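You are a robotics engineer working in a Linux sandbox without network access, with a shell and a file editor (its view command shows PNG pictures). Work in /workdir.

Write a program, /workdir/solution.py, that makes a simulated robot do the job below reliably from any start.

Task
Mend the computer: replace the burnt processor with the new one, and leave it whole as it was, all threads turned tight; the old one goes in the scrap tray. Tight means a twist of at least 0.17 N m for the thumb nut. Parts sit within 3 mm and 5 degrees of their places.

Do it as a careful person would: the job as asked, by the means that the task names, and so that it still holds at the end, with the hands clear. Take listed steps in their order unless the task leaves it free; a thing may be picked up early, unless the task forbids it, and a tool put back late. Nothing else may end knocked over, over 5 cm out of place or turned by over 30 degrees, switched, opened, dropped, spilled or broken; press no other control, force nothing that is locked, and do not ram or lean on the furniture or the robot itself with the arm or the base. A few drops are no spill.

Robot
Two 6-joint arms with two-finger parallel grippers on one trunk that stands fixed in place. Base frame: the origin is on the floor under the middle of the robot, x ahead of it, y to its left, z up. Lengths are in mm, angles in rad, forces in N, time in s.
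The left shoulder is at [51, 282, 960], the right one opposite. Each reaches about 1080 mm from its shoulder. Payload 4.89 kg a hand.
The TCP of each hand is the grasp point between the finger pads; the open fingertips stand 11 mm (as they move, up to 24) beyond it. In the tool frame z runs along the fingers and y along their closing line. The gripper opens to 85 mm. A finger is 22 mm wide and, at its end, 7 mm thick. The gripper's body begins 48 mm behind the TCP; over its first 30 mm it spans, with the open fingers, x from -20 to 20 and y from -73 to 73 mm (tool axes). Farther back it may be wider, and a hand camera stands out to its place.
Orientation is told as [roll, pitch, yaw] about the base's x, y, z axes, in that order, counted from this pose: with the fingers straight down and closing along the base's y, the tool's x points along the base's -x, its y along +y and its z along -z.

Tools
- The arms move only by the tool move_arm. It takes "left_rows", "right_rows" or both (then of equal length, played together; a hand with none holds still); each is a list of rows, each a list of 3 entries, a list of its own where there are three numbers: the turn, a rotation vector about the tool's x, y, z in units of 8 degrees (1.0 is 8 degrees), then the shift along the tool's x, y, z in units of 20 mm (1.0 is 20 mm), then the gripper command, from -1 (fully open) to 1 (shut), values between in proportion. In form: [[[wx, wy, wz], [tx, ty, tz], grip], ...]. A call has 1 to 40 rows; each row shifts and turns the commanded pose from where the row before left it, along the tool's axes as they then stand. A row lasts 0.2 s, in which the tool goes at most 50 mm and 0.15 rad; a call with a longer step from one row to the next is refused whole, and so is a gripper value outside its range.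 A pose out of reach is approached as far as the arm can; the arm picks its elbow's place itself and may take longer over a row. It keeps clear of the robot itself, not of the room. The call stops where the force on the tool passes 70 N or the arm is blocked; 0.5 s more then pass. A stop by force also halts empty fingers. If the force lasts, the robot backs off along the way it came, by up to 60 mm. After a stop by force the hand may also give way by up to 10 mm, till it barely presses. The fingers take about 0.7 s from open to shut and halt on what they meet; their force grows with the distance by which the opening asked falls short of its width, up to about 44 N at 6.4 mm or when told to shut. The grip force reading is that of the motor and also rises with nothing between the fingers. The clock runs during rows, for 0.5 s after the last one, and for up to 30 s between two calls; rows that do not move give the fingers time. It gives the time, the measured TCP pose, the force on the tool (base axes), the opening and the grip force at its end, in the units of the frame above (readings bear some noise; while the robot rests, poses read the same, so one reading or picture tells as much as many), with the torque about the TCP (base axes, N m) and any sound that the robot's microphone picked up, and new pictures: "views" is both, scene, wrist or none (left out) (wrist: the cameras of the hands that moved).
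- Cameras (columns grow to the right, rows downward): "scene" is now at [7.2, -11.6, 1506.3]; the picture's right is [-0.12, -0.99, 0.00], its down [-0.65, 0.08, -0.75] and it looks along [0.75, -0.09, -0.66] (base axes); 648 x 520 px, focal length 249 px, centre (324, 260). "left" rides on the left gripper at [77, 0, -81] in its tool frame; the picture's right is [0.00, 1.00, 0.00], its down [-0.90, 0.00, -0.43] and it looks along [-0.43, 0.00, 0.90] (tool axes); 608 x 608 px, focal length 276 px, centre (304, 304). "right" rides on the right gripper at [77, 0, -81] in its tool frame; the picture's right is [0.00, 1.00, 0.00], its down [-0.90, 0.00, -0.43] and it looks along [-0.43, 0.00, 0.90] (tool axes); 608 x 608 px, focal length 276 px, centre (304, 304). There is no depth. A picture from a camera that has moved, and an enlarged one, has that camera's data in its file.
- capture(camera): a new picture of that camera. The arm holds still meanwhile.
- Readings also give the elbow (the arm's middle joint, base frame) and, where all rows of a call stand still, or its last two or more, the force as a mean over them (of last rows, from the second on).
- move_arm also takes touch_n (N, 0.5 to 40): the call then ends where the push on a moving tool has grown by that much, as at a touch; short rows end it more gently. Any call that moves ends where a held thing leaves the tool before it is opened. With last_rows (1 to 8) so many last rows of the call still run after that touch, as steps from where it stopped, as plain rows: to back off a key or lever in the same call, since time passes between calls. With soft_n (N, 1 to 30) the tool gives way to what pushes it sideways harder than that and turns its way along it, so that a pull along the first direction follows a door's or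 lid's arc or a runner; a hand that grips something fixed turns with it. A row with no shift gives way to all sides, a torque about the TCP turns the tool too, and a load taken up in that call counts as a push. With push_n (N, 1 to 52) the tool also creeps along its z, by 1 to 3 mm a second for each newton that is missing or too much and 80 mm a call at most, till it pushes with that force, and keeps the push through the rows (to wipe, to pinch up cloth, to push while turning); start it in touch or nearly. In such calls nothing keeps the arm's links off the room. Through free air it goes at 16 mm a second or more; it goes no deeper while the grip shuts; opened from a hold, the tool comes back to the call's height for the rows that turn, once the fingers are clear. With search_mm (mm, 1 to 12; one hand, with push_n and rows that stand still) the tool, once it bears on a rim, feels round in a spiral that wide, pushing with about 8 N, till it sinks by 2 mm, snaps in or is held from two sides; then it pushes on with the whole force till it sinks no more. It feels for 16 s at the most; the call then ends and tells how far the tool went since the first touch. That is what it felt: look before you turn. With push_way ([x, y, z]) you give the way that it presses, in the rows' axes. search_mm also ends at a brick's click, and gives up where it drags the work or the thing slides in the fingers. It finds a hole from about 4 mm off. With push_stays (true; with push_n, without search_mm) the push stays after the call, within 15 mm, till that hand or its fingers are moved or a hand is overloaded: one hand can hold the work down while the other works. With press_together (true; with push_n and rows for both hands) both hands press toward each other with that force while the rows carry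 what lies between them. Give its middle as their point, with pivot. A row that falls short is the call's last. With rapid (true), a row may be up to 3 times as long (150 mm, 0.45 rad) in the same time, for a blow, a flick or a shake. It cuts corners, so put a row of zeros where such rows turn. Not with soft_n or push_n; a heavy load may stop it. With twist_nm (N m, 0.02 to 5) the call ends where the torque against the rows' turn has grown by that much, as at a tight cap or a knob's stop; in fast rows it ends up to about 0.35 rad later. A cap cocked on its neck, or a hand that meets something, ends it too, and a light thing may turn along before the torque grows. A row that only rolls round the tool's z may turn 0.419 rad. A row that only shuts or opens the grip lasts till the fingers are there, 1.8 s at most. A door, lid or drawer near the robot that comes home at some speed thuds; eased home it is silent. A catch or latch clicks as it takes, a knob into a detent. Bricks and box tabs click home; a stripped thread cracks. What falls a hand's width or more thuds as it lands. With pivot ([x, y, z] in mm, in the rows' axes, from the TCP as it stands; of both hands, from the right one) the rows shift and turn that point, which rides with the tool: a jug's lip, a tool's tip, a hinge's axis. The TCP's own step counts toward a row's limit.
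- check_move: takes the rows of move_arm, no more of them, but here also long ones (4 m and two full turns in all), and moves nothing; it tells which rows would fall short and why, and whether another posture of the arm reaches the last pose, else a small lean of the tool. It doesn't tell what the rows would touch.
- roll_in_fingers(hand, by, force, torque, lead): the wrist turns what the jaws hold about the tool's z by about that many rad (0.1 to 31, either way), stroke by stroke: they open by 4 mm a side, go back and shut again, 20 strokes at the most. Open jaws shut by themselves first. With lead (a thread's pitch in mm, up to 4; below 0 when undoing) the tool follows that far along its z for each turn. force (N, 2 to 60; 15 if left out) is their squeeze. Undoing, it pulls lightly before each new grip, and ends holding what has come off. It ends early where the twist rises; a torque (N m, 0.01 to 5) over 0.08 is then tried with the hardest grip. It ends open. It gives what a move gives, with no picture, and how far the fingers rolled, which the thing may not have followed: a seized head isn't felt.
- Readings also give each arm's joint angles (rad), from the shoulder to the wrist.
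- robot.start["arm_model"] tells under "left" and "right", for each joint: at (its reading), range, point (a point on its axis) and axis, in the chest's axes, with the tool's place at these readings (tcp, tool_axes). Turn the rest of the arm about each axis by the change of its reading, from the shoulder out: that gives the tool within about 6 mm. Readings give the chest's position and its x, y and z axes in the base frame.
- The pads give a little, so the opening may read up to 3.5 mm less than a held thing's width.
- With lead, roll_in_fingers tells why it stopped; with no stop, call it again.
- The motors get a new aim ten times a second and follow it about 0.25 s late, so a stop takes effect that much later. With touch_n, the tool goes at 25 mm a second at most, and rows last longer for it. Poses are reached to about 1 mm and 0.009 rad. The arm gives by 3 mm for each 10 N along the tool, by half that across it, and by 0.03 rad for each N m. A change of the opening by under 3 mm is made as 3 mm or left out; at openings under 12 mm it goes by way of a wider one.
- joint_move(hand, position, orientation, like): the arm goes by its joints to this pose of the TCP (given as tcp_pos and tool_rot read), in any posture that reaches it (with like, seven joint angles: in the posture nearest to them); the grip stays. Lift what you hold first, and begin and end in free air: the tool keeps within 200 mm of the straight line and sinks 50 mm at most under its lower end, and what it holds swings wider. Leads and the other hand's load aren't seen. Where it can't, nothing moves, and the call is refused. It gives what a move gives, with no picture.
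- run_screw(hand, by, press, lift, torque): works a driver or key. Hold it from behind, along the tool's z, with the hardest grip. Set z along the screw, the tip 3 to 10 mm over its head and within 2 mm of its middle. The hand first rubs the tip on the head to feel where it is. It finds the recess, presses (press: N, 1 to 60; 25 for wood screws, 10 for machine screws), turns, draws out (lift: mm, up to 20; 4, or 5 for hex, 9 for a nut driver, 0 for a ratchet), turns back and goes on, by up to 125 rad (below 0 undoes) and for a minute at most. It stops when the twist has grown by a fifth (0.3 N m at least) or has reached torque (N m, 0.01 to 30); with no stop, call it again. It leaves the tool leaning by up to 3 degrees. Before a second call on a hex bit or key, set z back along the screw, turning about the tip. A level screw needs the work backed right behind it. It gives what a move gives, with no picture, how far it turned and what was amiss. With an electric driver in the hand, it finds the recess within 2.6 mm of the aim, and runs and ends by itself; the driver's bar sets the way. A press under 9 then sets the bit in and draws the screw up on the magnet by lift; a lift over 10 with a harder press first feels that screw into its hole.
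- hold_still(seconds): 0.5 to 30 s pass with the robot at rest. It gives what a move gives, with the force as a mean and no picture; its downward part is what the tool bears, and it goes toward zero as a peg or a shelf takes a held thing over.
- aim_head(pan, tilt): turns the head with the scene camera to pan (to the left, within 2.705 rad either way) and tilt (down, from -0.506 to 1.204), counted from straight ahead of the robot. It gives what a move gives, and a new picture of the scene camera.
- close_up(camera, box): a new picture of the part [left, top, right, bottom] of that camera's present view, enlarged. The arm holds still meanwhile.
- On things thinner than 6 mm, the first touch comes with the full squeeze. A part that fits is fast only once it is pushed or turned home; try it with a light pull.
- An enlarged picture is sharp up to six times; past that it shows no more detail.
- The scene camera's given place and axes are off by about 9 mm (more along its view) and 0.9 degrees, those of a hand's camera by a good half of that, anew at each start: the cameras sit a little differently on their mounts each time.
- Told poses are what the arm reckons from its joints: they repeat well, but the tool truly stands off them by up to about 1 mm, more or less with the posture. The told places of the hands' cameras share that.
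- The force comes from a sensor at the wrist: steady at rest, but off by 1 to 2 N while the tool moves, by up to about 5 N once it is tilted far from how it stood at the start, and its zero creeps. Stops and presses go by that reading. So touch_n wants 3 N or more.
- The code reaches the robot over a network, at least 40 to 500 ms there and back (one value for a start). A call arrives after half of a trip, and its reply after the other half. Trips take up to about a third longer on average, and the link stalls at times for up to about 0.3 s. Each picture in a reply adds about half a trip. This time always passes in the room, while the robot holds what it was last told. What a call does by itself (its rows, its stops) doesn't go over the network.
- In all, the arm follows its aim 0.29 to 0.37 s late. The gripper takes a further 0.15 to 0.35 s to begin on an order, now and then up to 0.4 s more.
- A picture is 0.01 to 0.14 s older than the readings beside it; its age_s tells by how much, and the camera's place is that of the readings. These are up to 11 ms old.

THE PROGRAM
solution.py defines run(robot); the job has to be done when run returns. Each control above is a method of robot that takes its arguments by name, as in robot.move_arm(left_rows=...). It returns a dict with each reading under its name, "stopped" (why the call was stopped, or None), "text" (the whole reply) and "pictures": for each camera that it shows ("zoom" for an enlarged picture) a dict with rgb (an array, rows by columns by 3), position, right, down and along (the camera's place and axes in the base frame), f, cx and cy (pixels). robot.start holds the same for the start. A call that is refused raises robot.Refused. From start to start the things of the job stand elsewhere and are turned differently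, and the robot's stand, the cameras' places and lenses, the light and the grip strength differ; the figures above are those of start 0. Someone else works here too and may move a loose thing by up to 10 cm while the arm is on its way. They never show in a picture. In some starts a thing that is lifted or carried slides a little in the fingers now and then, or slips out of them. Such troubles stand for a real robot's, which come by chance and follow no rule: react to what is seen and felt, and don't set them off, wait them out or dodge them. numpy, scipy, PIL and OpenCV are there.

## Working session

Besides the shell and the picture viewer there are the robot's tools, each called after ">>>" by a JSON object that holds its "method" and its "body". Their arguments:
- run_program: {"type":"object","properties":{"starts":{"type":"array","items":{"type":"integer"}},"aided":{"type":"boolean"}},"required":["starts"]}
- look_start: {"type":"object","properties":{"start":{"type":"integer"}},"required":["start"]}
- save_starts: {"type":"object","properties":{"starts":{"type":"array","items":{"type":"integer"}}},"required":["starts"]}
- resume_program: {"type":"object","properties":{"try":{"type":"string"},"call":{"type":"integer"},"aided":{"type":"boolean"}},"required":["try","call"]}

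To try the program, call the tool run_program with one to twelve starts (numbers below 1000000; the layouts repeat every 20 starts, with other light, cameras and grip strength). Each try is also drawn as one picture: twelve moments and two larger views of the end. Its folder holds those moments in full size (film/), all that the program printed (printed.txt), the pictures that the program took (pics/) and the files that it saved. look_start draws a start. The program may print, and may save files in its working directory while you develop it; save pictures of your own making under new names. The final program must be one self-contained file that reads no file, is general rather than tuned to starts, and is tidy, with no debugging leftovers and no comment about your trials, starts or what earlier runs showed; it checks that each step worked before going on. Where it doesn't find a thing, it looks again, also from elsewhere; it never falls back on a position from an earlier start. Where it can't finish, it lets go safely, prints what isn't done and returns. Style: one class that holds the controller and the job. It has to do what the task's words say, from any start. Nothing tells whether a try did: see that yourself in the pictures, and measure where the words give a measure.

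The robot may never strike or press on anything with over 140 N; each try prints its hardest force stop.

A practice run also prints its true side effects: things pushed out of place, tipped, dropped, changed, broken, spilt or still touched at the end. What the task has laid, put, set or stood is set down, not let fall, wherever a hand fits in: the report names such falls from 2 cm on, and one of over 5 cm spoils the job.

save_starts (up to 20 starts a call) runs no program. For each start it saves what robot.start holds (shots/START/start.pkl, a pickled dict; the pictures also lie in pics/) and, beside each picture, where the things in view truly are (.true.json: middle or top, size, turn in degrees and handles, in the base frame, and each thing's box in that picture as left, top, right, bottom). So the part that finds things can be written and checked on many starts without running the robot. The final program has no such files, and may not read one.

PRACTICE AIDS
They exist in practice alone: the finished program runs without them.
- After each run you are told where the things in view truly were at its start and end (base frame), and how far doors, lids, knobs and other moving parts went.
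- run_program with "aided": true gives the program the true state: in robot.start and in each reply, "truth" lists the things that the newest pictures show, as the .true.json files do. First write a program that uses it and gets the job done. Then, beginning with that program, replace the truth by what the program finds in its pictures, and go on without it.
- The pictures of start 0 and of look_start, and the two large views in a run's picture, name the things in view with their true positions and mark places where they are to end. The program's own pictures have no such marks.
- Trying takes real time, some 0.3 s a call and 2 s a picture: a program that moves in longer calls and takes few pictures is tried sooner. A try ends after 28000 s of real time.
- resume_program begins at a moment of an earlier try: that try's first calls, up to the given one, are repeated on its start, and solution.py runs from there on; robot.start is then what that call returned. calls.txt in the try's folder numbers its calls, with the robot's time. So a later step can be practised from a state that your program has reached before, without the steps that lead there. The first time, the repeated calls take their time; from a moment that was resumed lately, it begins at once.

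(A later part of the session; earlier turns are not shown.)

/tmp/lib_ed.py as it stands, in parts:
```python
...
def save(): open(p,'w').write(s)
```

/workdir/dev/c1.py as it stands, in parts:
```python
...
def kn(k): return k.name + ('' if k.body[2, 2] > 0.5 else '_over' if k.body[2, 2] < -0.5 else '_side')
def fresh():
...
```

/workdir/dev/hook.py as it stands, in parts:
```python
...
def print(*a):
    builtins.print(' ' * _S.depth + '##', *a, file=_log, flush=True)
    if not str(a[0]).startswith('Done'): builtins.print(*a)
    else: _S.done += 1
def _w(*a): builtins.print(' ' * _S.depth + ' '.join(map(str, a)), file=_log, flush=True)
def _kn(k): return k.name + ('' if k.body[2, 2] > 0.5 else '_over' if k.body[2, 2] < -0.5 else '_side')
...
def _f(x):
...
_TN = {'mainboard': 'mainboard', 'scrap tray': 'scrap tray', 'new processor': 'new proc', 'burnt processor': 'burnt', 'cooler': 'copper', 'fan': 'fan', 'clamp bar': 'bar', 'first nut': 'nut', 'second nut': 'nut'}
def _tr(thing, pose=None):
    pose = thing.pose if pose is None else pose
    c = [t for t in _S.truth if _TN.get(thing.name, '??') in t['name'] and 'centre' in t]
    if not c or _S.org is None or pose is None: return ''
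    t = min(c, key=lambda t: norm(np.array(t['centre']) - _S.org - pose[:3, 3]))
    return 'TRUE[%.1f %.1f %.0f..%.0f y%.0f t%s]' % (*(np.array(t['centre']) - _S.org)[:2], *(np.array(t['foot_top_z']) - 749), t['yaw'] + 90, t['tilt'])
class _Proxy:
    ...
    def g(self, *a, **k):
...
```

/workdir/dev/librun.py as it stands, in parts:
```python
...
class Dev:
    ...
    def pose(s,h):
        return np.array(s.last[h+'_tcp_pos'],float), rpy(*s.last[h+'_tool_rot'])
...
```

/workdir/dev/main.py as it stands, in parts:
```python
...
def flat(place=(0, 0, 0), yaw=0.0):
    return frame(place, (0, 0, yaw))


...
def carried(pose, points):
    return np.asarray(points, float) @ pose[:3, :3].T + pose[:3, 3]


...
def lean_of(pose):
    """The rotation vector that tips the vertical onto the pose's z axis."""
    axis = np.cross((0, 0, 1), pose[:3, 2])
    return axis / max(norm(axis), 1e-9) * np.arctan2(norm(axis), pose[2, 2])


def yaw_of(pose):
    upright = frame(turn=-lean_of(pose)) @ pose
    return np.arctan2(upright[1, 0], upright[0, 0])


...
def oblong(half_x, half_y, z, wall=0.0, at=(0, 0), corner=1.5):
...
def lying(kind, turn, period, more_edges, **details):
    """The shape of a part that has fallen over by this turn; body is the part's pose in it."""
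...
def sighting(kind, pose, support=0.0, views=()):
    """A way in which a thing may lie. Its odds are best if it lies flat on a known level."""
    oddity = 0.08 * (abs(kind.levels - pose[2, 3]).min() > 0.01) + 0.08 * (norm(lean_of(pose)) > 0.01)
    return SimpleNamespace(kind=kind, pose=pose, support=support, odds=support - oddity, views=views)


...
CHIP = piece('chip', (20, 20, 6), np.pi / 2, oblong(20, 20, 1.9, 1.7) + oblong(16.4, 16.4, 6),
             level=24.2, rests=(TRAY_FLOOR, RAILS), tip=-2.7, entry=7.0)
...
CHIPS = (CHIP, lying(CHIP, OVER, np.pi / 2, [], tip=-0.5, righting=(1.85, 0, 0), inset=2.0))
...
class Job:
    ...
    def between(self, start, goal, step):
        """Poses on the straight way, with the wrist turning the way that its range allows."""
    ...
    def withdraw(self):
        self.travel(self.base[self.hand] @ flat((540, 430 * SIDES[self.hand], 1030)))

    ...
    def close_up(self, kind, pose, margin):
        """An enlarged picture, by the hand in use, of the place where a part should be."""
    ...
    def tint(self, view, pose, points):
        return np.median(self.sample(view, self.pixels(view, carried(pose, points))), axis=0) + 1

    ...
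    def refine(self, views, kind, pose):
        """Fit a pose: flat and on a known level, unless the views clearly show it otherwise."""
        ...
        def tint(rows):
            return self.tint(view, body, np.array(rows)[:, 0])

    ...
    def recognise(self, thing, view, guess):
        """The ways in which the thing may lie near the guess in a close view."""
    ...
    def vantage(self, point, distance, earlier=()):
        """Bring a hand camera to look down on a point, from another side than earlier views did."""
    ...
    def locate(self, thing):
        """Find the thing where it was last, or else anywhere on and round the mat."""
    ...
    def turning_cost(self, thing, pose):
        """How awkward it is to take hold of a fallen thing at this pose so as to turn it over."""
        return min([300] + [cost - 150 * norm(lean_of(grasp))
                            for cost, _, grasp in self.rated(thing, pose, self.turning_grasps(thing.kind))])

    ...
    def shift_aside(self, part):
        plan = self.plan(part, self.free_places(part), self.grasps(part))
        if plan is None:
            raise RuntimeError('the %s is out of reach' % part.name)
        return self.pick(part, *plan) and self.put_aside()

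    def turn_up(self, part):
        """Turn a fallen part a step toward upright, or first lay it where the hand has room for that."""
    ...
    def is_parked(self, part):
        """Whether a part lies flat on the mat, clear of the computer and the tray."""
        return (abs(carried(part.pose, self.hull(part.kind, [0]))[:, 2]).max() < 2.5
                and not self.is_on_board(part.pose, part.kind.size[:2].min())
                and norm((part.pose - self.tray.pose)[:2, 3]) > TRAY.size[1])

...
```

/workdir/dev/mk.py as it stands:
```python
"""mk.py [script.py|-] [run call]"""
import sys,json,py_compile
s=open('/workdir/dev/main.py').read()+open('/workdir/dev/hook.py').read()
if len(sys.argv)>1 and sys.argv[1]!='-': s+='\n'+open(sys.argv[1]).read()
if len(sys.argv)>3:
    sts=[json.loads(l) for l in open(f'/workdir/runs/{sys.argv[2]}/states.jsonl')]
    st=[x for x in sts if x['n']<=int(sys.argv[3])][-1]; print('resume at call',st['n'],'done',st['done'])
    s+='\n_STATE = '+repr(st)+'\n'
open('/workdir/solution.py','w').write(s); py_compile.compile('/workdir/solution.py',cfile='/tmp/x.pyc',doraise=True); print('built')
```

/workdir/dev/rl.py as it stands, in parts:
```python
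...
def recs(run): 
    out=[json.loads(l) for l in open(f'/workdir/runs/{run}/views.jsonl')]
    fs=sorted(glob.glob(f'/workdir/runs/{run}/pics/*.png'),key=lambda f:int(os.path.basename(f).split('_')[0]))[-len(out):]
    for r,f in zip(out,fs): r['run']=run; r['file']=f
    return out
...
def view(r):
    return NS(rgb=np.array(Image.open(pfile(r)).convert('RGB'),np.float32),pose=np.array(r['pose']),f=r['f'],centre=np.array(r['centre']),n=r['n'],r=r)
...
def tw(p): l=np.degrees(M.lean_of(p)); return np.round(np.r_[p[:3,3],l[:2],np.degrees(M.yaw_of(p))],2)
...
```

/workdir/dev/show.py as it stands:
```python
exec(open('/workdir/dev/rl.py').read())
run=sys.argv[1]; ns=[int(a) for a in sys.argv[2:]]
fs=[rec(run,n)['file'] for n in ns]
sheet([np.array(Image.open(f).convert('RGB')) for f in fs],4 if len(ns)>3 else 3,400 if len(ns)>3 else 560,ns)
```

```bash
cd /workdir; cat > dev/x2.py <<'EOF'
def _script(j):
    def shots(part, n=4):
        taken = []
        for _ in range(n):
            if j.vantage(carried(part.pose, (0, 0, part.kind.size[2] / 2)), 180, taken):
                taken.append(j.close_up(part.kind, part.pose, 26))
        _w('SHOTS', part.name, _kn(part.kind), _f(part.pose), _tr(part))
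        return taken
    def truth_xy(part):
        c = [t for t in _S.truth if _TN[part.name] in t['name'] and 'centre' in t]
        t = min(c, key=lambda t: norm(np.array(t['centre']) - _S.org - part.pose[:3, 3]))
        return (np.array(t['centre']) - _S.org)[:2]
    def settle(part, n):
        part.pose = flat((*part.pose[:2, 3], 0), yaw_of(part.pose))
        shots(part, 1)
        part.pose[:2, 3] = truth_xy(part)
        views = shots(part, n)
        seen = j.refine(views[-2:], part.kind, part.pose)
        if seen.support > 0.5: part.pose = seen.pose
        part.views = views[-2:]
    def turn(part, kind, nxt):
        part.kinds, part.kind = (part.kinds[0], kind, nxt), kind
        for _ in range(4):
            _w('COST', j.is_parked(part), j.turning_cost(part, part.pose))
            j.turn_up(part)
            if part.kind is not kind or norm(lean_of(part.pose)) > 0.3: break
            settle(part, 2)
        _w('TURNED', _kn(part.kind), _f(part.pose))
        body = part.pose @ part.kind.body
        part.kind = nxt; part.pose = body @ inv(nxt.body)
        settle(part, 4)
    up = lying(CHIP, (0, 0, 0), CHIP.period, [], tip=-0.5, righting=(1.85, 0, 0), inset=2)
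    j.new.kind = CHIP; j.locate(j.new); j.shift_aside(j.new); j.locate(j.new)
    turn(j.new, up, CHIPS[1]); turn(j.new, CHIPS[1], CHIP)
    j.withdraw()
EOF
python3 dev/mk.py dev/x2.py 014_start0 269
```

```text
resume at call 269 done 8
built
```

>>> {"method": "resume_program", "body": {"try": "014_start0", "call": 269, "aided": true}}

```text
start 0: the program ran to its end; ended at 680 s after 96 calls; force stops 0; side effects: none; picture: runs/019_start0/film.png
truly, at the start (base frame, mm): new processor middle [905.0, 50.0, 760.0], turned -90.0 degrees; copper cooler middle [755.0, -120.0, 798.0], turned -90.0 degrees; cooler fan middle [755.0, -120.0, 811.0], turned -90.0 degrees; clamp bar middle [755.0, -120.0, 821.0], turned -90.0 degrees; thumb nut middle [755.0, -78.0, 831.0], turned -90.0 degrees; thumb nut middle [755.0, -162.0, 831.0], turned -90.0 degrees; retro scrap top [915.0, -310.0, 753.0], turned -90.0 degrees
truly, at the end (base frame, mm): new processor middle [804.0, -312.0, 752.0], turned -90.0 degrees; copper cooler middle [699.0, -306.0, 768.0], turned -90.0 degrees; cooler fan middle [700.0, 70.0, 755.0], turned -90.0 degrees; clamp bar middle [804.0, 40.0, 752.0], turned -90.0 degrees; thumb nut middle [745.0, 10.0, 756.0], turned 179.0 degrees; thumb nut middle [685.0, 10.0, 756.0], turned -178.0 degrees; burnt processor middle [913.0, -310.0, 756.0], turned 0.0 degrees; retro scrap top [915.0, -310.0, 753.0], turned -90.0 degrees
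```

```bash
cd /workdir; grep -v "close_up\|refine\|recognise" runs/019_start0/log.txt | cut -c1-200 | tail -n +38 | head -130
```

```text
 < touch_down 2.84 
 .291 t555 r n1  p[782.0, -274.5, 773.4] r[0.007, -0.302, -0.009] F[0.2, -0.6, -0.3] Tz0.03 o50.7 
< put_aside True 
> locate new processor
 > inspect new processor new processor 2
  .292 t557 r n3  p[781.8, -274.5, 815.7] r[0.007, -0.302, -0.009] F[0.3, 0.2, -0.8] Tz-0.05 o50.7 
  .293 t558 r n4  p[815.2, -274.5, 856.0] r[0.004, 0.0, 0.0] F[-0.3, -0.4, -0.8] Tz-0.04 o50.7 
   < turned_to_mark [-25.0 -154.4 0.0 y-0.3 l0.0,0.0] 
  < confirm False chip[-25.0 -154.4 2.9 y0.1 l0.1,-0.2]TRUE[-26.4 -155.0 0..6 y0 t0]
  .295 t562 r n12  p[788.7, -300.2, 853.2] r[0.004, 0.002, -1.572] F[0.2, -0.4, -0.9] Tz-0.03 o50.7 
   < turned_to_mark [-25.2 -154.0 0.0 y-0.1 l0.0,0.0] 
  < confirm True chip[-25.2 -154.4 0.0 y-0.2 l0.0,0.0]TRUE[-26.4 -155.0 0..6 y0 t0]
 < inspect True chip[-25.2 -154.4 0.0 y-0.2 l0.0,0.0]TRUE[-26.4 -155.0 0..6 y0 t0]
< locate None 
COST True 99.57709150230022
> turn_up new processor
 < plan (right,[0.0 0.0 22.1 y90.0 l0.0,0.0]) 
 > pick new processor right [0.0 0.0 22.1 y90.0 l0.0,0.0]
  > grip new processor right [0.0 0.0 22.1 y90.0 l0.0,0.0] None
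   .297 t566 r n3  p[788.0, -275.1, 814.0] r[0.002, 0.002, -1.578] F[0.0, -1.0, -0.4] Tz-0.02 o50.7 
   .298 t568 r n5 {'touch_n': 6} p[788.2, -275.3, 791.3] r[0.002, 0.002, -1.578] F[-0.1, -0.1, -0.2] Tz-0.01 o50.7 
   < confirm True chip[-25.3 -154.3 0.0 y179.8 l0.0,0.0]TRUE[-26.4 -155.0 0..6 y0 t0]
   .300 t569 r n2 {'touch_n': 6} p[788.3, -274.2, 788.3] r[0.002, 0.002, -1.578] F[-0.5, 0.0, -0.7] Tz0.0 o50.7 
    .301 t571 r n7 {'touch_n': 4.0} p[788.0, -274.4, 770.6] r[0.002, 0.002, -1.578] F[-0.1, -0.3, -0.1] Tz-0.01 o50.7 
   < lower 0.28 at [-25.8 -154.1 22.4 y-90.4 l0.2,-0.2] goal [-25.3 -154.3 22.1 y-90.2 l0.0,0.0]
   .302 t573 r n1  p[787.7, -274.4, 771.1] r[0.0, 0.002, -1.578] F[0.2, -0.3, 0.9] Tz-0.02 o40.0 
  < grip True hold [0.3 0.0 -22.9 y-89.7 l-0.1,-0.2]
  .303 t574 r n2 {'touch_n': 8.0} p[788.6, -273.7, 776.5] r[0.0, 0.002, -1.578] F[-0.4, -0.7, -1.1] Tz-0.04 o40.0 
 < pick True 
 > put_aside
  > hover [-10.0 -170.0 0.0 y-179.9 l0.0,0.0] 17
   .304 t576 r n1  p[787.7, -274.0, 787.7] r[0.002, 0.002, -1.578] F[0.0, -0.1, -0.5] Tz-0.02 o40.0 
   .305 t577 r n1  p[803.2, -290.7, 788.2] r[0.0, 0.002, -1.58] F[-0.4, 0.0, -0.8] Tz-0.03 o40.0 
   < check_hold None hold [0.3 -0.2 -22.9 y-89.9 l-0.1,-0.2] at [-10.8 -170.7 17.1 y179.5 l0.0,0.0]TRUE[-11.4 -171.0 17..23 y0 t0]
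  < hover True 
  > touch_down [-10.0 -170.0 0.0 y-179.9 l0.0,0.0]
   .307 t578 r n2 {'touch_n': 6} p[803.2, -290.6, 784.8] r[0.0, 0.002, -1.569] F[-0.7, -0.1, -0.6] Tz-0.02 o40.0 
    .308 t581 r n8 {'touch_n': 4.5} p[803.7, -290.6, 771.1] r[0.0, 0.002, -1.569] F[-0.3, -0.2, 0.1] Tz-0.02 o40.0 row 8 (right hand): the force on the tool changed by as much as was asked; the 
   < lower 4.00 at [-10.1 -170.3 22.9 y-89.9 l0.2,-0.1] goal [-9.9 -169.7 18.9 y-90.0 l0.2,-0.1]
  < touch_down 0.00 
  .309 t582 r n1  p[803.7, -290.6, 771.1] r[0.0, 0.002, -1.569] F[-0.2, 0.4, -0.2] Tz-0.02 o50.7 
 < put_aside True 
< turn_up None 
.310 t583 r n3  p[803.5, -290.7, 813.6] r[0.0, 0.002, -1.569] F[-0.2, -0.2, -0.5] Tz-0.03 o50.7 
.311 t585 r n3  p[803.7, -318.6, 850.5] r[0.0, 0.002, -1.571] F[-0.2, 0.2, -0.4] Tz-0.04 o50.7 
SHOTS new processor chip [-10.3 -170.6 0.0 y-179.9 l0.0,0.0] TRUE[-10.4 -171.0 0..6 y0 t0]
.313 t586 r n1  p[803.3, -317.4, 850.6] r[0.0, 0.002, -1.569] F[-0.5, -0.2, -0.8] Tz-0.04 o50.7 
.315 t591 r n23  p[803.1, -263.8, 850.4] r[0.002, 0.0, 1.578] F[-0.1, -0.5, -0.7] Tz-0.02 o50.7 
SHOTS new processor chip [-10.4 -171.0 0.0 y-179.9 l0.0,0.0] TRUE[-10.4 -171.0 0..6 y0 t0]
COST True 6.434520306654974
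> turn_up new processor
 < plan (right,[0.0 21.0 21.0 y90.0 l-57.3,0.0]) 
 > pick new processor right [0.0 21.0 21.0 y90.0 l-57.3,0.0]
  > grip new processor right [0.0 21.0 21.0 y90.0 l-57.3,0.0] None
   .317 t599 r n30  p[803.5, -312.4, 813.0] r[0.0, 0.999, -1.566] F[-6.2, -3.5, -1.2] Tz-0.78 o50.7 
   .318 t600 r n5 {'touch_n': 6} p[803.5, -312.2, 789.7] r[0.002, 0.998, -1.564] F[-5.8, -3.3, -0.8] Tz-0.73 o50.7 
   < confirm True chip[-10.0 -170.6 0.0 y-179.7 l0.0,0.0]TRUE[-10.4 -171.0 0..6 y0 t0]
   .320 t602 r n2 {'touch_n': 6} p[803.3, -312.4, 786.9] r[0.002, 0.998, -1.564] F[-5.7, -3.5, -0.7] Tz-0.72 o50.7 
    .321 t604 r n8 {'touch_n': 4.0} p[803.5, -312.3, 769.7] r[0.002, 0.998, -1.564] F[-5.9, -3.3, -0.8] Tz-0.75 o50.7 
   < lower 0.49 at [-10.3 -192.0 21.5 y-89.6 l57.2,0.2] goal [-9.9 -191.6 21.0 y-89.7 l57.3,0.3]
   .322 t606 r n1  p[803.5, -312.3, 769.9] r[0.004, 0.998, -1.562] F[-5.9, -3.5, -0.7] Tz-0.75 o40.0 
  < grip True hold [6.6 0.0 -29.7 y-90.1 l-0.2,-57.2]
  .323 t608 r n2 {'touch_n': 8.0} p[803.4, -312.4, 775.5] r[0.002, 0.998, -1.564] F[-5.7, -3.6, -1.6] Tz-0.74 o40.0 
 < pick True 
 > put_aside righting_places
  > hover [-10.0 -167.1 20.9 y0.1 l106.0,0.2] 17
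   .324 t609 r n2  p[803.4, -312.1, 797.7] r[0.002, 0.998, -1.564] F[-5.8, -3.2, -1.3] Tz-0.75 o40.0 
   .325 t614 r n24  p[804.0, -314.6, 800.9] r[0.007, -0.848, 1.571] F[-5.2, -2.5, -1.3] Tz-0.6 o40.0 
   < check_hold None hold [6.6 -0.2 -31.7 y-90.5 l-0.2,-57.2] at [-9.9 -166.1 36.7 y-0.6 l105.9,0.1]TRUE[-10.4 -172.0 16..57 y2 t106]
  < hover True 
  > touch_down [-10.0 -167.1 20.9 y0.1 l106.0,0.2]
   .327 t616 r n2 {'touch_n': 6} p[803.4, -315.7, 798.3] r[-0.005, -0.848, 1.578] F[-5.4, -2.6, -1.4] Tz-0.61 o40.0 
    .328 t618 r n7 {'touch_n': 4.5} p[803.7, -315.7, 783.3] r[-0.005, -0.853, 1.579] F[-6.0, -2.5, 2.8] Tz-0.52 o40.0 
   < lower 2.23 at [-10.2 -195.4 35.1 y90.4 l48.9,0.0] goal [-10.2 -195.3 32.8 y90.4 l48.8,-0.2]
  < touch_down -1.77 
  .329 t620 r n1  p[803.7, -315.8, 783.4] r[-0.007, -0.855, 1.579] F[-5.5, -2.8, -1.3] Tz-0.61 o50.7 
 < put_aside True 
< turn_up None 
TURNED chip_over [-10.0 -172.9 17.5 y0.3 l-73.8,-0.1]
.330 t622 r n3  p[803.7, -315.8, 826.3] r[-0.009, -0.853, 1.581] F[-5.1, -2.8, -1.5] Tz-0.59 o50.7 
.331 t624 r n7  p[803.9, -267.2, 848.4] r[-0.002, -0.004, 1.567] F[-0.3, -0.4, -1.0] Tz-0.05 o50.7 
SHOTS new processor chip_over [-10.0 -172.9 0.0 y0.3 l0.0,0.0] TRUE[-10.4 -189.0 0..6 y0 t180]
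.333 t625 r n1  p[803.5, -282.4, 850.1] r[-0.002, -0.004, 1.569] F[-0.8, -0.4, -0.5] Tz-0.05 o50.7 
.335 t630 r n23  p[803.4, -335.7, 850.4] r[-0.002, -0.002, -1.572] F[-0.2, 0.4, -1.2] Tz-0.03 o50.7 
.337 t634 r n12  p[829.6, -309.3, 849.9] r[-0.002, 0.004, -0.005] F[-0.2, -0.3, -0.8] Tz-0.02 o50.7 
.339 t635 r n3  p[789.9, -315.1, 852.2] r[0.06, -0.396, -0.016] F[0.0, -0.4, -0.5] Tz-0.01 o50.7 
SHOTS new processor chip_over [-10.4 -189.0 0.0 y0.3 l0.0,0.0] TRUE[-10.4 -189.0 0..6 y0 t180]
COST True 53.070826950362175
> turn_up new processor
 < plan (right,[0.0 21.0 21.0 y90.0 l-57.3,0.0]) 
 > pick new processor right [0.0 21.0 21.0 y90.0 l-57.3,0.0]
  > grip new processor right [0.0 21.0 21.0 y90.0 l-57.3,0.0] None
   .341 t640 r n19  p[803.5, -330.1, 813.6] r[0.0, 1.0, -1.576] F[-5.8, -3.8, -0.9] Tz-0.73 o50.7 
   .342 t642 r n5 {'touch_n': 6} p[803.4, -330.1, 789.4] r[0.0, 1.0, -1.575] F[-5.8, -3.4, -1.1] Tz-0.72 o50.7 
   < confirm True chip_over[-10.3 -188.6 0.0 y180.0 l0.0,0.0]TRUE[-10.4 -189.0 0..6 y0 t180]
   .344 t644 r n2 {'touch_n': 6} p[803.3, -330.1, 786.8] r[0.002, 1.0, -1.575] F[-5.5, -3.7, -1.5] Tz-0.69 o50.7 
    .345 t646 r n8 {'touch_n': 4.0} p[803.5, -329.3, 769.6] r[0.002, 1.0, -1.575] F[-5.9, -3.5, -1.2] Tz-0.73 o50.7 
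   < lower 0.37 at [-10.4 -209.0 21.3 y-90.3 l57.4,-0.4] goal [-10.3 -209.6 21.0 y-90.0 l57.3,-0.0]
   .346 t648 r n1  p[803.4, -329.5, 769.9] r[0.002, 1.0, -1.575] F[-5.6, -3.6, -1.0] Tz-0.69 o40.0 
  < grip True hold [7.1 0.0 -29.0 y-89.7 l-0.2,-57.4]
  .347 t649 r n2 {'touch_n': 8.0} p[803.3, -329.1, 775.4] r[0.002, 1.0, -1.573] F[-5.8, -3.3, -1.6] Tz-0.76 o40.0 
 < pick True 
 > put_aside righting_places
  > hover [-10.0 -167.1 20.9 y0.1 l106.0,0.2] 17
   .348 t650 r n1  p[803.2, -329.3, 785.8] r[0.0, 1.0, -1.574] F[-5.6, -3.3, -1.6] Tz-0.72 o40.0 
   .349 t656 r n24  p[803.7, -314.7, 800.5] r[0.008, -0.848, 1.564] F[-5.3, -2.9, -1.8] Tz-0.63 o40.0 
   < check_hold None hold [7.8 -0.3 -30.8 y-90.0 l-0.2,-57.4] at [-9.9 -166.1 37.8 y-0.5 l106.0,-0.5]TRUE[-10.4 -172.0 18..58 y-1 t74]
  < hover True 
  > touch_down [-10.0 -167.1 20.9 y0.1 l106.0,0.2]
   .351 t657 r n2 {'touch_n': 6} p[803.1, -316.0, 797.9] r[0.009, -0.848, 1.571] F[-4.8, -2.8, -1.5] Tz-0.55 o40.0 
    .352 t660 r n7 {'touch_n': 4.5} p[803.1, -315.7, 783.1] r[-0.002, -0.85, 1.578] F[-4.5, -2.5, 0.0] Tz-0.56 o40.0 row 7 (right hand): the force on the tool changed by as much as was asked; the 
   < lower 3.52 at [-10.8 -195.4 34.9 y90.4 l48.8,0.2] goal [-10.2 -195.4 31.3 y90.2 l48.6,0.2]
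  < touch_down -0.48 
  .353 t661 r n1  p[803.0, -315.7, 783.1] r[-0.002, -0.85, 1.578] F[-5.0, -3.1, -1.2] Tz-0.57 o50.7 
 < put_aside True 
< turn_up None 
TURNED chip [-10.5 -172.8 18.8 y0.0 l-73.9,-0.3]
.354 t662 r n3  p[803.2, -315.6, 827.4] r[-0.003, -0.848, 1.58] F[-5.0, -2.8, -1.8] Tz-0.59 o50.7 
.355 t664 r n7  p[803.3, -266.2, 850.0] r[0.0, -0.002, 1.576] F[0.0, -1.0, -0.7] Tz-0.05 o50.7 
SHOTS new processor chip [-10.5 -172.8 0.0 y0.0 l0.0,0.0] TRUE[-11.4 -192.0 0..6 y0 t0]
.357 t666 r n1  p[802.5, -286.0, 849.7] r[0.002, -0.002, 1.576] F[-0.6, 0.3, -0.8] Tz-0.05 o50.7 
.359 t671 r n23  p[802.2, -339.1, 849.9] r[0.002, -0.004, -1.569] F[-0.3, 0.0, -0.7] Tz-0.02 o50.7 
.361 t674 r n12  p[828.5, -312.4, 849.8] r[0.002, 0.0, 0.002] F[-0.8, -0.4, -0.8] Tz-0.04 o50.7 
.363 t676 r n3  p[788.6, -318.6, 852.3] r[0.063, -0.396, -0.014] F[-0.4, -0.2, -0.2] Tz-0.03 o50.7 
SHOTS new processor chip [-11.4 -192.0 0.0 y0.0 l0.0,0.0] TRUE[-11.4 -192.0 0..6 y0 t0]
.365 t680 r n12  p[539.7, -430.6, 1028.8] r[-0.002, -0.005, 0.003] F[0.1, -0.2, -0.9] Tz-0.03 o50.7 
END t 679.5 wall 255.81534051895142
```

```bash
cd /workdir; python3 dev/show.py 019_start0 334 336 338 340 343 326 358 364
```

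```text
(no output)
```

View /tmp/m.png

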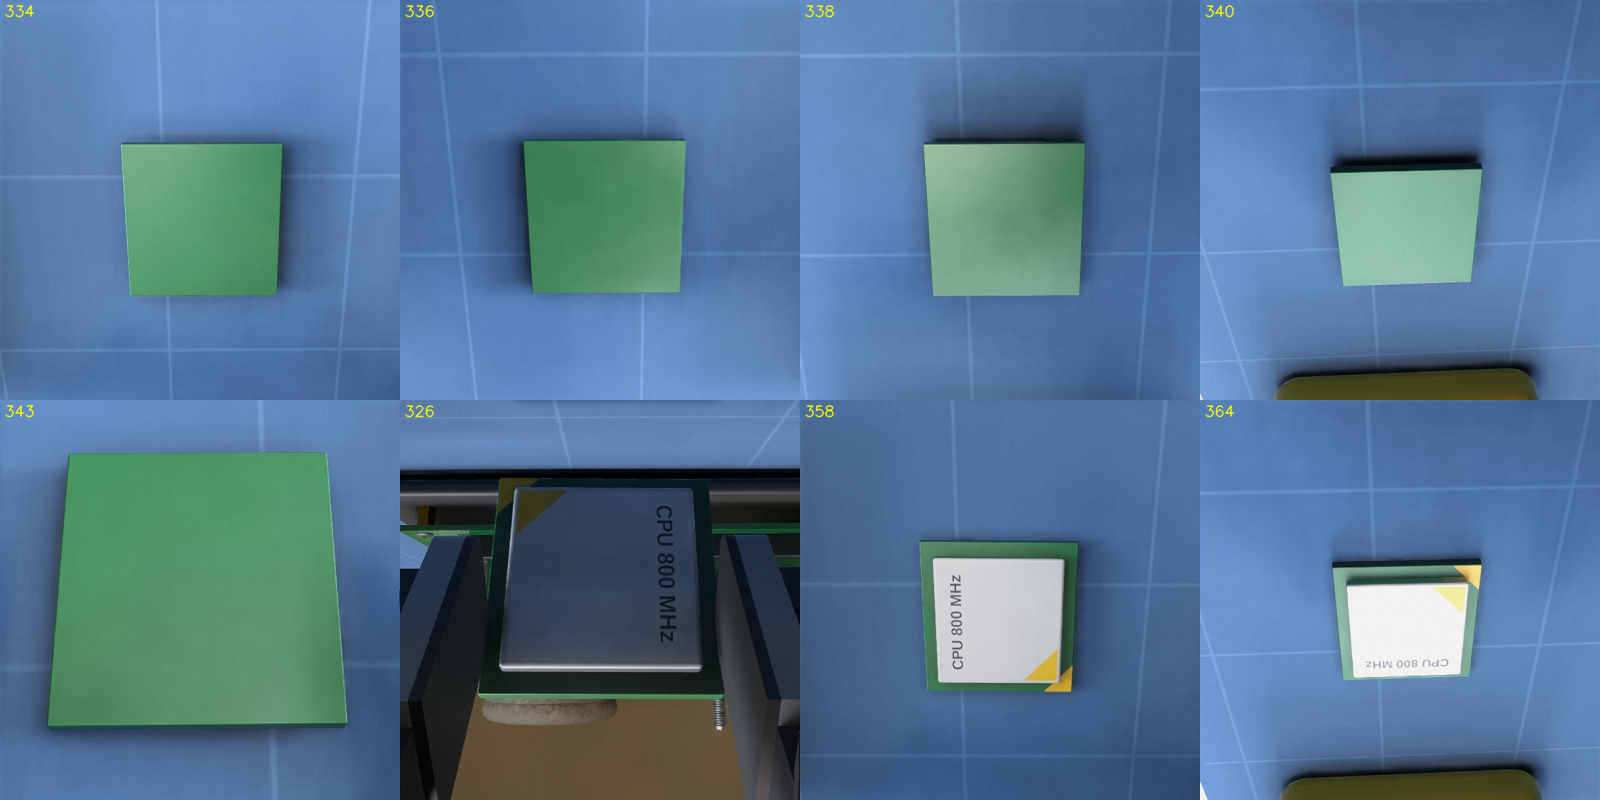

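```bash
cd /workdir; cat /tmp/lib_ed.py; cat > /tmp/e1.py <<'EOF'
exec(open('/tmp/lib_ed.py').read())
between("""        if kind.name == 'chip':
            rim, lid""", """        if kind.name == 'fan':
            z = 12""", """        if kind.name == 'chip':
            border, lid = (tint(oblong(half, half, z * (facing > 0), corner=8)) for half, z in ((18.2, 2), (14, 6)))
            if abs(facing) < 0.3:
                return True
            if thing is self.new:
                metal = lid[0] > 1.3 * border[0] and np.ptp(lid) < 0.35 * lid.max()
                return border[1] > border[0] and metal == (facing > 0)
            return border[0] > border[1]
""")
save()
EOF
python3 /tmp/e1.py; grep -n "kind.name == 'chip'" -A 14 dev/main.py
```

```text
p='/workdir/dev/main.py'
s=open(p).read()
def rep(a,b,cnt=1):
    global s
    assert s.count(a)==cnt,(s.count(a),a)
    s=s.replace(a,b)
def between(a,b,new):
    global s
    assert s.count(a)==1,(s.count(a),a)
    i=s.index(a); j=s.index(b,i+1)
    s=s[:i]+new+s[j:]
def save(): open(p,'w').write(s)
664:        if kind.name == 'chip':
665-            border, lid = (tint(oblong(half, half, z * (facing > 0), corner=8)) for half, z in ((18.2, 2), (14, 6)))
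666-            if abs(facing) < 0.3:
667-                return True
668-            if thing is self.new:
669-                metal = lid[0] > 1.3 * border[0] and np.ptp(lid) < 0.35 * lid.max()
670-                return border[1] > border[0] and metal == (facing > 0)
671-            return border[0] > border[1]
672-        if kind.name == 'fan':
673-            z = 12 * (facing > 0)
674-            hub, casing = tint(ring(5, z)), tint(ring(24.3, z))
675-            return (np.ptp(casing) < 0.3 * casing.max() + 15
676-                    and (abs(facing) < 0.2 or (hub.sum() > 1.15 * casing.sum()) == (facing > 0)))
677-        if kind.name == 'bar':
678-            red, green, _ = tint(oblong(4, 28, 6) if facing > 0.5 else oblong(0.5, 28, 3.5))
```

```bash
cd /workdir; cat dev/c1.py; cat dev/c2.py; cat dev/mk.py
```

```text
exec(open('/workdir/dev/rl.py').read())
def kn(k): return k.name + ('' if k.body[2, 2] > 0.5 else '_over' if k.body[2, 2] < -0.5 else '_side')
def fresh():
    j=M.Job.__new__(M.Job)
    j.board, j.tray = M.item('mainboard', M.BOARD), M.item('scrap tray', M.TRAY)
    j.new, j.burnt = M.item('new processor', *M.CHIPS), M.item('burnt processor', *M.CHIPS)
    j.nuts = [M.item('first nut', *M.NUTS), M.item('second nut', *M.NUTS)]
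    j.stack = [M.item('cooler', M.COOLER), M.item('fan', *M.FANS), M.item('clamp bar', *M.BARS)] + j.nuts
    j.parts = [j.new, j.burnt] + j.stack
    j.things = [j.board, j.tray] + j.parts
    j.load=None
    return j
if __name__=='__main__':
  R={r['n']:r for r in recs('015_start0')}
  for name,ns in (('nut_side',(289,291,293,295)),('nut_over',(330,332,334,336)),('nut_side',(354,356,358,360)),('nut',(390,392,394,396)),
                ('fan_side',(416,418,420,422)),('fan_over',(452,454,456,458)),('fan_side',(477,479,481,483)),('fan',(513,515,517,519))):
    print('==',name)
    j=fresh(); th=j.nuts[0] if 'nut' in name else j.stack[1]
    last=None
    for n in ns:
        th.kind=th.kinds[0]; th.fallen=True
        v=view(R[n]); g=np.array(R[n]['guess']); g=M.flat((g[0,3]+5,g[1,3]-7,0),0.3)
        t0=time.time(); found=j.recognise(th,v,M.sighting(th.kind,g))
        print(n,'%.1fs'%(time.time()-t0),[(kn(s.kind),tw(s.pose).tolist(),round(s.support,2)) for s in found])
        if last and found+last[1]:
            for s in found+last[1]:
                p,sup=j.refine([last[0],v],s.kind,s.pose); print('     pair',kn(s.kind),tw(p),round(sup,2))
        last=(v,found)
exec(open('/workdir/dev/reg.py').read().split("if __name__=='__main__':\n    fallen")[0])
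R={r['n']:r for r in recs('015_start0')}
for name,ns in (('nut_side',(289,291,293,295)),('nut_over',(330,332,334,336)),('nut_side',(354,356,358,360)),('nut',(390,392,394,396)),
                ('fan_side',(416,418,420,422)),('fan_over',(452,454,456,458)),('fan_side',(477,479,481,483)),('fan',(513,515,517,519))):
    print('==',name)
    for k in range(4):
        g=[R[n] for n in ns[k:]+ns[:k]]; gp=np.array(g[0]['guess'])
        ok,th,sup,err,dt,t=replay(g,True,M.flat((gp[0,3]+9,gp[1,3]-12,70),0.3),'-v' in sys.argv)
        print(ok,kn(th.kind),ok and tw(th.pose),round(sup,2),[v.n for v in th.views],'%.1fs'%dt,flush=True)
"""mk.py [script.py|-] [run call]"""
import sys,json,py_compile
s=open('/workdir/dev/main.py').read()+open('/workdir/dev/hook.py').read()
if len(sys.argv)>1 and sys.argv[1]!='-': s+='\n'+open(sys.argv[1]).read()
if len(sys.argv)>3:
    sts=[json.loads(l) for l in open(f'/workdir/runs/{sys.argv[2]}/states.jsonl')]
    st=[x for x in sts if x['n']<=int(sys.argv[3])][-1]; print('resume at call',st['n'],'done',st['done'])
    s+='\n_STATE = '+repr(st)+'\n'
open('/workdir/solution.py','w').write(s); py_compile.compile('/workdir/solution.py',cfile='/tmp/x.pyc',doraise=True); print('built')
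```

```bash
cd /workdir; cat > dev/c3.py <<'EOF'
exec(open('/workdir/dev/c1.py').read().split("if __name__")[0])
R={r['n']:r for r in recs('019_start0')}
for n in (332,334,336,338,340,356,358,360,362,364):
    j=fresh(); th=j.new; th.fallen=True
    v=view(R[n]); g=np.array(R[n]['guess']); g=M.flat((g[0,3]+5,g[1,3]-7,17),0.3)
    t0=time.time(); found=j.recognise(th,v,M.sighting(th.kind,g))
    print(n,'%.1fs'%(time.time()-t0),[(kn(s.kind),tw(s.pose).tolist(),round(s.support,2)) for s in found])
EOF
python3 dev/c3.py; python3 dev/mk.py
```

```text
332 1.6s [('chip_over', [-9.96, -188.86, 0.0, 0.0, 0.0, -0.08], np.float64(1.0))]
334 1.5s [('chip_over', [-9.97, -188.5, 0.0, 0.0, 0.0, 0.02], np.float64(1.0))]
336 1.9s [('chip_over', [-10.3, -188.99, 0.0, 0.0, 0.0, -0.0], np.float64(1.0))]
338 1.8s [('chip_over', [-9.94, -188.81, 0.0, 0.0, 0.0, 0.01], np.float64(1.0))]
340 2.2s [('chip_over', [-8.98, -188.65, 0.0, 0.0, 0.0, -0.03], np.float64(0.75))]
356 1.5s [('chip', [-10.49, -191.01, 0.0, 0.0, 0.0, -0.2], np.float64(1.0)), ('chip', [-10.49, -191.01, 0.0, 0.0, 0.0, -0.2], np.float64(1.0))]
358 1.6s [('chip', [-10.23, -191.19, 0.0, 0.0, 0.0, -0.0], np.float64(0.99))]
360 1.7s [('chip', [-12.42, -185.38, 16.0, 0.0, 0.0, -0.17], np.float64(0.65)), ('chip', [-10.94, -191.07, 0.0, 0.0, 0.0, -0.23], np.float64(0.94))]
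362 1.7s [('chip', [-16.68, -189.13, 16.0, 0.0, 0.0, -0.12], np.float64(0.62)), ('chip', [-10.41, -190.89, 0.0, 0.0, 0.0, -0.43], np.float64(0.97))]
364 1.6s [('chip', [-11.09, -191.05, 0.0, 0.0, 0.0, -0.25], np.float64(0.99))]
built
```

>>> {"method": "run_program", "body": {"starts": [9,6,11,12,13,14,15,16,17,18,19,29], "aided": true}}

```text
start 9: the program ran to its end; ended at 1234 s after 539 calls; force stops 0; side effects: none; picture: runs/020_start9/film.png
truly, at the start (base frame, mm): new processor middle [905.0, 100.0, 760.0], turned -90.0 degrees; copper cooler middle [755.0, -70.0, 798.0], turned -90.0 degrees; cooler fan middle [755.0, -70.0, 811.0], turned -90.0 degrees; clamp bar middle [755.0, -70.0, 821.0], turned -90.0 degrees; thumb nut middle [755.0, -28.0, 831.0], turned -90.0 degrees; thumb nut middle [755.0, -112.0, 831.0], turned -90.0 degrees; retro scrap top [915.0, -260.0, 753.0], turned -90.0 degrees; computer mainboard middle [780.0, -80.0, 791.0], turned -90.0 degrees
truly, at the end (base frame, mm): new processor middle [754.0, -70.0, 776.0], turned -90.0 degrees; copper cooler middle [755.0, -71.0, 798.0], turned -90.0 degrees; cooler fan middle [755.0, -71.0, 811.0], turned -89.0 degrees; clamp bar middle [755.0, -70.0, 821.0], turned -90.0 degrees; thumb nut middle [755.0, -28.0, 831.0], turned -124.0 degrees; thumb nut middle [755.0, -112.0, 831.0], turned -135.0 degrees; burnt processor middle [916.0, -260.0, 756.0], turned 179.0 degrees; retro scrap top [915.0, -260.0, 753.0], turned -90.0 degrees

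start 6: the program ran to its end; ended at 1208 s after 535 calls; force stops 0; side effects: none; picture: runs/020_start6/film.png
truly, at the start (base frame, mm): new processor middle [905.0, 150.0, 760.0], turned -90.0 degrees; copper cooler middle [755.0, -20.0, 798.0], turned -90.0 degrees; cooler fan middle [755.0, -20.0, 811.0], turned -90.0 degrees; clamp bar middle [755.0, -20.0, 821.0], turned -90.0 degrees; thumb nut middle [755.0, 22.0, 831.0], turned -90.0 degrees; thumb nut middle [755.0, -62.0, 831.0], turned -90.0 degrees; retro scrap top [915.0, -210.0, 753.0], turned -90.0 degrees; scrap tray middle [915.0, -210.0, 760.0], turned -90.0 degrees
truly, at the end (base frame, mm): new processor middle [755.0, -19.0, 776.0], turned -90.0 degrees; copper cooler middle [755.0, -20.0, 798.0], turned -90.0 degrees; cooler fan middle [754.0, -20.0, 811.0], turned -90.0 degrees; clamp bar middle [755.0, -20.0, 821.0], turned -90.0 degrees; thumb nut middle [755.0, 22.0, 831.0], turned -168.0 degrees; thumb nut middle [755.0, -62.0, 831.0], turned -170.0 degrees; burnt processor middle [915.0, -210.0, 756.0], turned -180.0 degrees; retro scrap top [915.0, -210.0, 753.0], turned -90.0 degrees

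start 11: the program ran to its end; ended at 1234 s after 572 calls; force stops 0; side effects: none; picture: runs/020_start11/film.png
truly, at the start (base frame, mm): new processor middle [955.0, 200.0, 760.0], turned -90.0 degrees; copper cooler middle [805.0, 30.0, 798.0], turned -90.0 degrees; cooler fan middle [805.0, 30.0, 811.0], turned -90.0 degrees; clamp bar middle [805.0, 30.0, 821.0], turned -90.0 degrees; thumb nut middle [805.0, 72.0, 831.0], turned -90.0 degrees; thumb nut middle [805.0, -12.0, 831.0], turned -90.0 degrees; retro scrap top [965.0, -160.0, 753.0], turned -90.0 degrees; computer mainboard middle [830.0, 20.0, 791.0], turned -90.0 degrees
truly, at the end (base frame, mm): new processor middle [806.0, 30.0, 776.0], turned -90.0 degrees; copper cooler middle [806.0, 30.0, 798.0], turned -90.0 degrees; cooler fan middle [805.0, 30.0, 811.0], turned -90.0 degrees; clamp bar middle [806.0, 29.0, 821.0], turned -90.0 degrees; thumb nut middle [805.0, 72.0, 831.0], turned -33.0 degrees; thumb nut middle [805.0, -12.0, 831.0], turned -33.0 degrees; burnt processor middle [965.0, -159.0, 756.0], turned 180.0 degrees; retro scrap top [965.0, -160.0, 753.0], turned -90.0 degrees

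start 12: the program ran to its end; ended at 1044 s after 539 calls; force stops 0; side effects: none; picture: runs/020_start12/film.png
truly, at the start (base frame, mm): new processor middle [905.0, 100.0, 760.0], turned -90.0 degrees; copper cooler middle [755.0, -70.0, 798.0], turned -90.0 degrees; cooler fan middle [755.0, -70.0, 811.0], turned -90.0 degrees; clamp bar middle [755.0, -70.0, 821.0], turned -90.0 degrees; thumb nut middle [755.0, -28.0, 831.0], turned -90.0 degrees; thumb nut middle [755.0, -112.0, 831.0], turned -90.0 degrees; retro scrap top [915.0, -260.0, 753.0], turned -90.0 degrees; scrap tray middle [915.0, -260.0, 760.0], turned -90.0 degrees; computer mainboard middle [780.0, -80.0, 791.0], turned -90.0 degrees
truly, at the end (base frame, mm): new processor middle [755.0, -70.0, 776.0], turned -91.0 degrees; copper cooler middle [756.0, -69.0, 798.0], turned -90.0 degrees; cooler fan middle [756.0, -69.0, 811.0], turned -90.0 degrees; clamp bar middle [755.0, -69.0, 821.0], turned -90.0 degrees; thumb nut middle [755.0, -28.0, 831.0], turned -126.0 degrees; thumb nut middle [755.0, -112.0, 831.0], turned 51.0 degrees; burnt processor middle [915.0, -259.0, 756.0], turned 180.0 degrees; retro scrap top [915.0, -260.0, 753.0], turned -90.0 degrees

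start 13: the program ran to its end; ended at 976 s after 525 calls; force stops 0; side effects: none; picture: runs/020_start13/film.png
truly, at the start (base frame, mm): new processor middle [905.0, 150.0, 760.0], turned -90.0 degrees; copper cooler middle [755.0, -20.0, 798.0], turned -90.0 degrees; cooler fan middle [755.0, -20.0, 811.0], turned -90.0 degrees; clamp bar middle [755.0, -20.0, 821.0], turned -90.0 degrees; thumb nut middle [755.0, 22.0, 831.0], turned -90.0 degrees; thumb nut middle [755.0, -62.0, 831.0], turned -90.0 degrees; retro scrap top [915.0, -210.0, 753.0], turned -90.0 degrees; computer mainboard middle [780.0, -30.0, 791.0], turned -90.0 degrees; computer work board middle [815.0, -20.0, 748.0], turned -90.0 degrees; scrap tray middle [915.0, -210.0, 760.0], turned -90.0 degrees
truly, at the end (base frame, mm): new processor middle [755.0, -20.0, 776.0], turned -90.0 degrees; copper cooler middle [756.0, -21.0, 798.0], turned -90.0 degrees; cooler fan middle [755.0, -21.0, 811.0], turned -90.0 degrees; clamp bar middle [755.0, -21.0, 821.0], turned -90.0 degrees; thumb nut middle [755.0, 22.0, 831.0], turned -35.0 degrees; thumb nut middle [755.0, -62.0, 831.0], turned 9.0 degrees; burnt processor middle [915.0, -210.0, 756.0], turned -180.0 degrees; retro scrap top [915.0, -210.0, 753.0], turned -90.0 degrees

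start 14: the program ran to its end; ended at 1120 s after 530 calls; force stops 0; side effects: none; picture: runs/020_start14/film.png
truly, at the start (base frame, mm): new processor middle [905.0, 200.0, 760.0], turned -90.0 degrees; copper cooler middle [755.0, 30.0, 798.0], turned -90.0 degrees; cooler fan middle [755.0, 30.0, 811.0], turned -90.0 degrees; clamp bar middle [755.0, 30.0, 821.0], turned -90.0 degrees; thumb nut middle [755.0, 72.0, 831.0], turned -90.0 degrees; thumb nut middle [755.0, -12.0, 831.0], turned -90.0 degrees; retro scrap top [915.0, -160.0, 753.0], turned -90.0 degrees; computer mainboard middle [780.0, 20.0, 791.0], turned -90.0 degrees; computer work board middle [815.0, 30.0, 748.0], turned -90.0 degrees
truly, at the end (base frame, mm): new processor middle [755.0, 31.0, 776.0], turned -90.0 degrees; copper cooler middle [755.0, 31.0, 798.0], turned -90.0 degrees; cooler fan middle [754.0, 31.0, 811.0], turned -90.0 degrees; clamp bar middle [755.0, 30.0, 821.0], turned -90.0 degrees; thumb nut middle [755.0, 72.0, 831.0], turned 55.0 degrees; thumb nut middle [755.0, -12.0, 831.0], turned -1.0 degrees; burnt processor middle [914.0, -160.0, 756.0], turned 0.0 degrees; retro scrap top [915.0, -160.0, 753.0], turned -90.0 degrees

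start 15: the program ran to its end; ended at 1095 s after 597 calls; force stops 0; side effects: none; picture: runs/020_start15/film.png
truly, at the start (base frame, mm): new processor middle [905.0, 50.0, 760.0], turned -90.0 degrees; copper cooler middle [755.0, -120.0, 798.0], turned -90.0 degrees; cooler fan middle [755.0, -120.0, 811.0], turned -90.0 degrees; clamp bar middle [755.0, -120.0, 821.0], turned -90.0 degrees; thumb nut middle [755.0, -78.0, 831.0], turned -90.0 degrees; thumb nut middle [755.0, -162.0, 831.0], turned -90.0 degrees; retro scrap top [915.0, -310.0, 753.0], turned -90.0 degrees; computer mainboard middle [780.0, -130.0, 791.0], turned -90.0 degrees; scrap tray middle [915.0, -310.0, 760.0], turned -90.0 degrees; computer work board middle [815.0, -120.0, 748.0], turned -90.0 degrees
truly, at the end (base frame, mm): new processor middle [755.0, -120.0, 776.0], turned -90.0 degrees; copper cooler middle [754.0, -119.0, 798.0], turned -90.0 degrees; cooler fan middle [755.0, -119.0, 811.0], turned -90.0 degrees; clamp bar middle [754.0, -120.0, 821.0], turned -90.0 degrees; thumb nut middle [755.0, -78.0, 831.0], turned -34.0 degrees; thumb nut middle [755.0, -162.0, 831.0], turned -133.0 degrees; burnt processor middle [915.0, -310.0, 756.0], turned 180.0 degrees; retro scrap top [915.0, -310.0, 753.0], turned -90.0 degrees
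Looking for the cooler.

start 16: the program ran to its end; ended at 1065 s after 550 calls; force stops 0; side effects: none; picture: runs/020_start16/film.png
truly, at the start (base frame, mm): new processor middle [905.0, 50.0, 760.0], turned -90.0 degrees; copper cooler middle [755.0, -120.0, 798.0], turned -90.0 degrees; cooler fan middle [755.0, -120.0, 811.0], turned -90.0 degrees; clamp bar middle [755.0, -120.0, 821.0], turned -90.0 degrees; thumb nut middle [755.0, -78.0, 831.0], turned -90.0 degrees; thumb nut middle [755.0, -162.0, 831.0], turned -90.0 degrees; retro scrap top [915.0, -310.0, 753.0], turned -90.0 degrees; computer mainboard middle [780.0, -130.0, 791.0], turned -90.0 degrees
truly, at the end (base frame, mm): new processor middle [755.0, -119.0, 776.0], turned -90.0 degrees; copper cooler middle [755.0, -119.0, 798.0], turned -90.0 degrees; cooler fan middle [755.0, -119.0, 811.0], turned -90.0 degrees; clamp bar middle [754.0, -119.0, 821.0], turned -90.0 degrees; thumb nut middle [755.0, -77.0, 831.0], turned -130.0 degrees; thumb nut middle [755.0, -161.0, 831.0], turned 52.0 degrees; burnt processor middle [914.0, -309.0, 756.0], turned 179.0 degrees; retro scrap top [915.0, -310.0, 753.0], turned -90.0 degrees

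start 17: the program ran to its end; ended at 1202 s after 535 calls; force stops 0; side effects: none; picture: runs/020_start17/film.png
truly, at the start (base frame, mm): new processor middle [905.0, 150.0, 760.0], turned -90.0 degrees; copper cooler middle [755.0, -20.0, 798.0], turned -90.0 degrees; cooler fan middle [755.0, -20.0, 811.0], turned -90.0 degrees; clamp bar middle [755.0, -20.0, 821.0], turned -90.0 degrees; thumb nut middle [755.0, 22.0, 831.0], turned -90.0 degrees; thumb nut middle [755.0, -62.0, 831.0], turned -90.0 degrees; retro scrap top [915.0, -210.0, 753.0], turned -90.0 degrees
truly, at the end (base frame, mm): new processor middle [755.0, -21.0, 776.0], turned -90.0 degrees; copper cooler middle [755.0, -21.0, 798.0], turned -90.0 degrees; cooler fan middle [754.0, -21.0, 811.0], turned -90.0 degrees; clamp bar middle [755.0, -21.0, 821.0], turned -90.0 degrees; thumb nut middle [755.0, 22.0, 831.0], turned -35.0 degrees; thumb nut middle [755.0, -62.0, 831.0], turned -14.0 degrees; burnt processor middle [915.0, -209.0, 756.0], turned 180.0 degrees; retro scrap top [915.0, -210.0, 753.0], turned -90.0 degrees

start 18: the program ran to its end; ended at 1018 s after 546 calls; force stops 0; side effects: none; picture: runs/020_start18/film.png
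truly, at the start (base frame, mm): new processor middle [905.0, 150.0, 760.0], turned -90.0 degrees; copper cooler middle [755.0, -20.0, 798.0], turned -90.0 degrees; cooler fan middle [755.0, -20.0, 811.0], turned -90.0 degrees; clamp bar middle [755.0, -20.0, 821.0], turned -90.0 degrees; thumb nut middle [755.0, 22.0, 831.0], turned -90.0 degrees; thumb nut middle [755.0, -62.0, 831.0], turned -90.0 degrees; retro scrap top [915.0, -210.0, 753.0], turned -90.0 degrees; computer mainboard middle [780.0, -30.0, 791.0], turned -90.0 degrees; scrap tray middle [915.0, -210.0, 760.0], turned -90.0 degrees
truly, at the end (base frame, mm): new processor middle [755.0, -21.0, 776.0], turned -90.0 degrees; copper cooler middle [755.0, -20.0, 798.0], turned -90.0 degrees; cooler fan middle [755.0, -19.0, 811.0], turned -90.0 degrees; clamp bar middle [755.0, -20.0, 821.0], turned -90.0 degrees; thumb nut middle [755.0, 22.0, 831.0], turned 12.0 degrees; thumb nut middle [755.0, -62.0, 831.0], turned 10.0 degrees; burnt processor middle [915.0, -210.0, 756.0], turned -180.0 degrees; retro scrap top [915.0, -210.0, 753.0], turned -90.0 degrees

start 19: the program ran to its end; ended at 1120 s after 630 calls; force stops 0; side effects: none; picture: runs/020_start19/film.png
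truly, at the start (base frame, mm): new processor middle [905.0, 150.0, 760.0], turned -90.0 degrees; copper cooler middle [755.0, -20.0, 798.0], turned -90.0 degrees; cooler fan middle [755.0, -20.0, 811.0], turned -90.0 degrees; clamp bar middle [755.0, -20.0, 821.0], turned -90.0 degrees; thumb nut middle [755.0, 22.0, 831.0], turned -90.0 degrees; thumb nut middle [755.0, -62.0, 831.0], turned -90.0 degrees; retro scrap top [915.0, -210.0, 753.0], turned -90.0 degrees; scrap tray middle [915.0, -210.0, 760.0], turned -90.0 degrees; computer mainboard middle [780.0, -30.0, 791.0], turned -90.0 degrees
truly, at the end (base frame, mm): new processor middle [755.0, -20.0, 776.0], turned -90.0 degrees; copper cooler middle [755.0, -19.0, 798.0], turned -90.0 degrees; cooler fan middle [755.0, -20.0, 811.0], turned -91.0 degrees; clamp bar middle [755.0, -19.0, 821.0], turned -90.0 degrees; thumb nut middle [755.0, 22.0, 831.0], turned -171.0 degrees; thumb nut middle [755.0, -62.0, 831.0], turned 10.0 degrees; burnt processor middle [915.0, -211.0, 756.0], turned 0.0 degrees; retro scrap top [915.0, -210.0, 753.0], turned -90.0 degrees
The fan has slipped out of the fingers.

start 29: the program ran to its end; ended at 1035 s after 543 calls; force stops 0; side effects: none; picture: runs/020_start29/film.png
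truly, at the start (base frame, mm): new processor middle [905.0, 100.0, 760.0], turned -90.0 degrees; copper cooler middle [755.0, -70.0, 798.0], turned -90.0 degrees; cooler fan middle [755.0, -70.0, 811.0], turned -90.0 degrees; clamp bar middle [755.0, -70.0, 821.0], turned -90.0 degrees; thumb nut middle [755.0, -28.0, 831.0], turned -90.0 degrees; thumb nut middle [755.0, -112.0, 831.0], turned -90.0 degrees; retro scrap top [915.0, -260.0, 753.0], turned -90.0 degrees
truly, at the end (base frame, mm): new processor middle [755.0, -70.0, 776.0], turned -90.0 degrees; copper cooler middle [755.0, -70.0, 798.0], turned -90.0 degrees; cooler fan middle [755.0, -70.0, 811.0], turned -90.0 degrees; clamp bar middle [755.0, -70.0, 821.0], turned -90.0 degrees; thumb nut middle [755.0, -28.0, 831.0], turned -28.0 degrees; thumb nut middle [755.0, -112.0, 831.0], turned -130.0 degrees; burnt processor middle [914.0, -259.0, 756.0], turned 179.0 degrees; retro scrap top [915.0, -260.0, 753.0], turned -90.0 degrees
```

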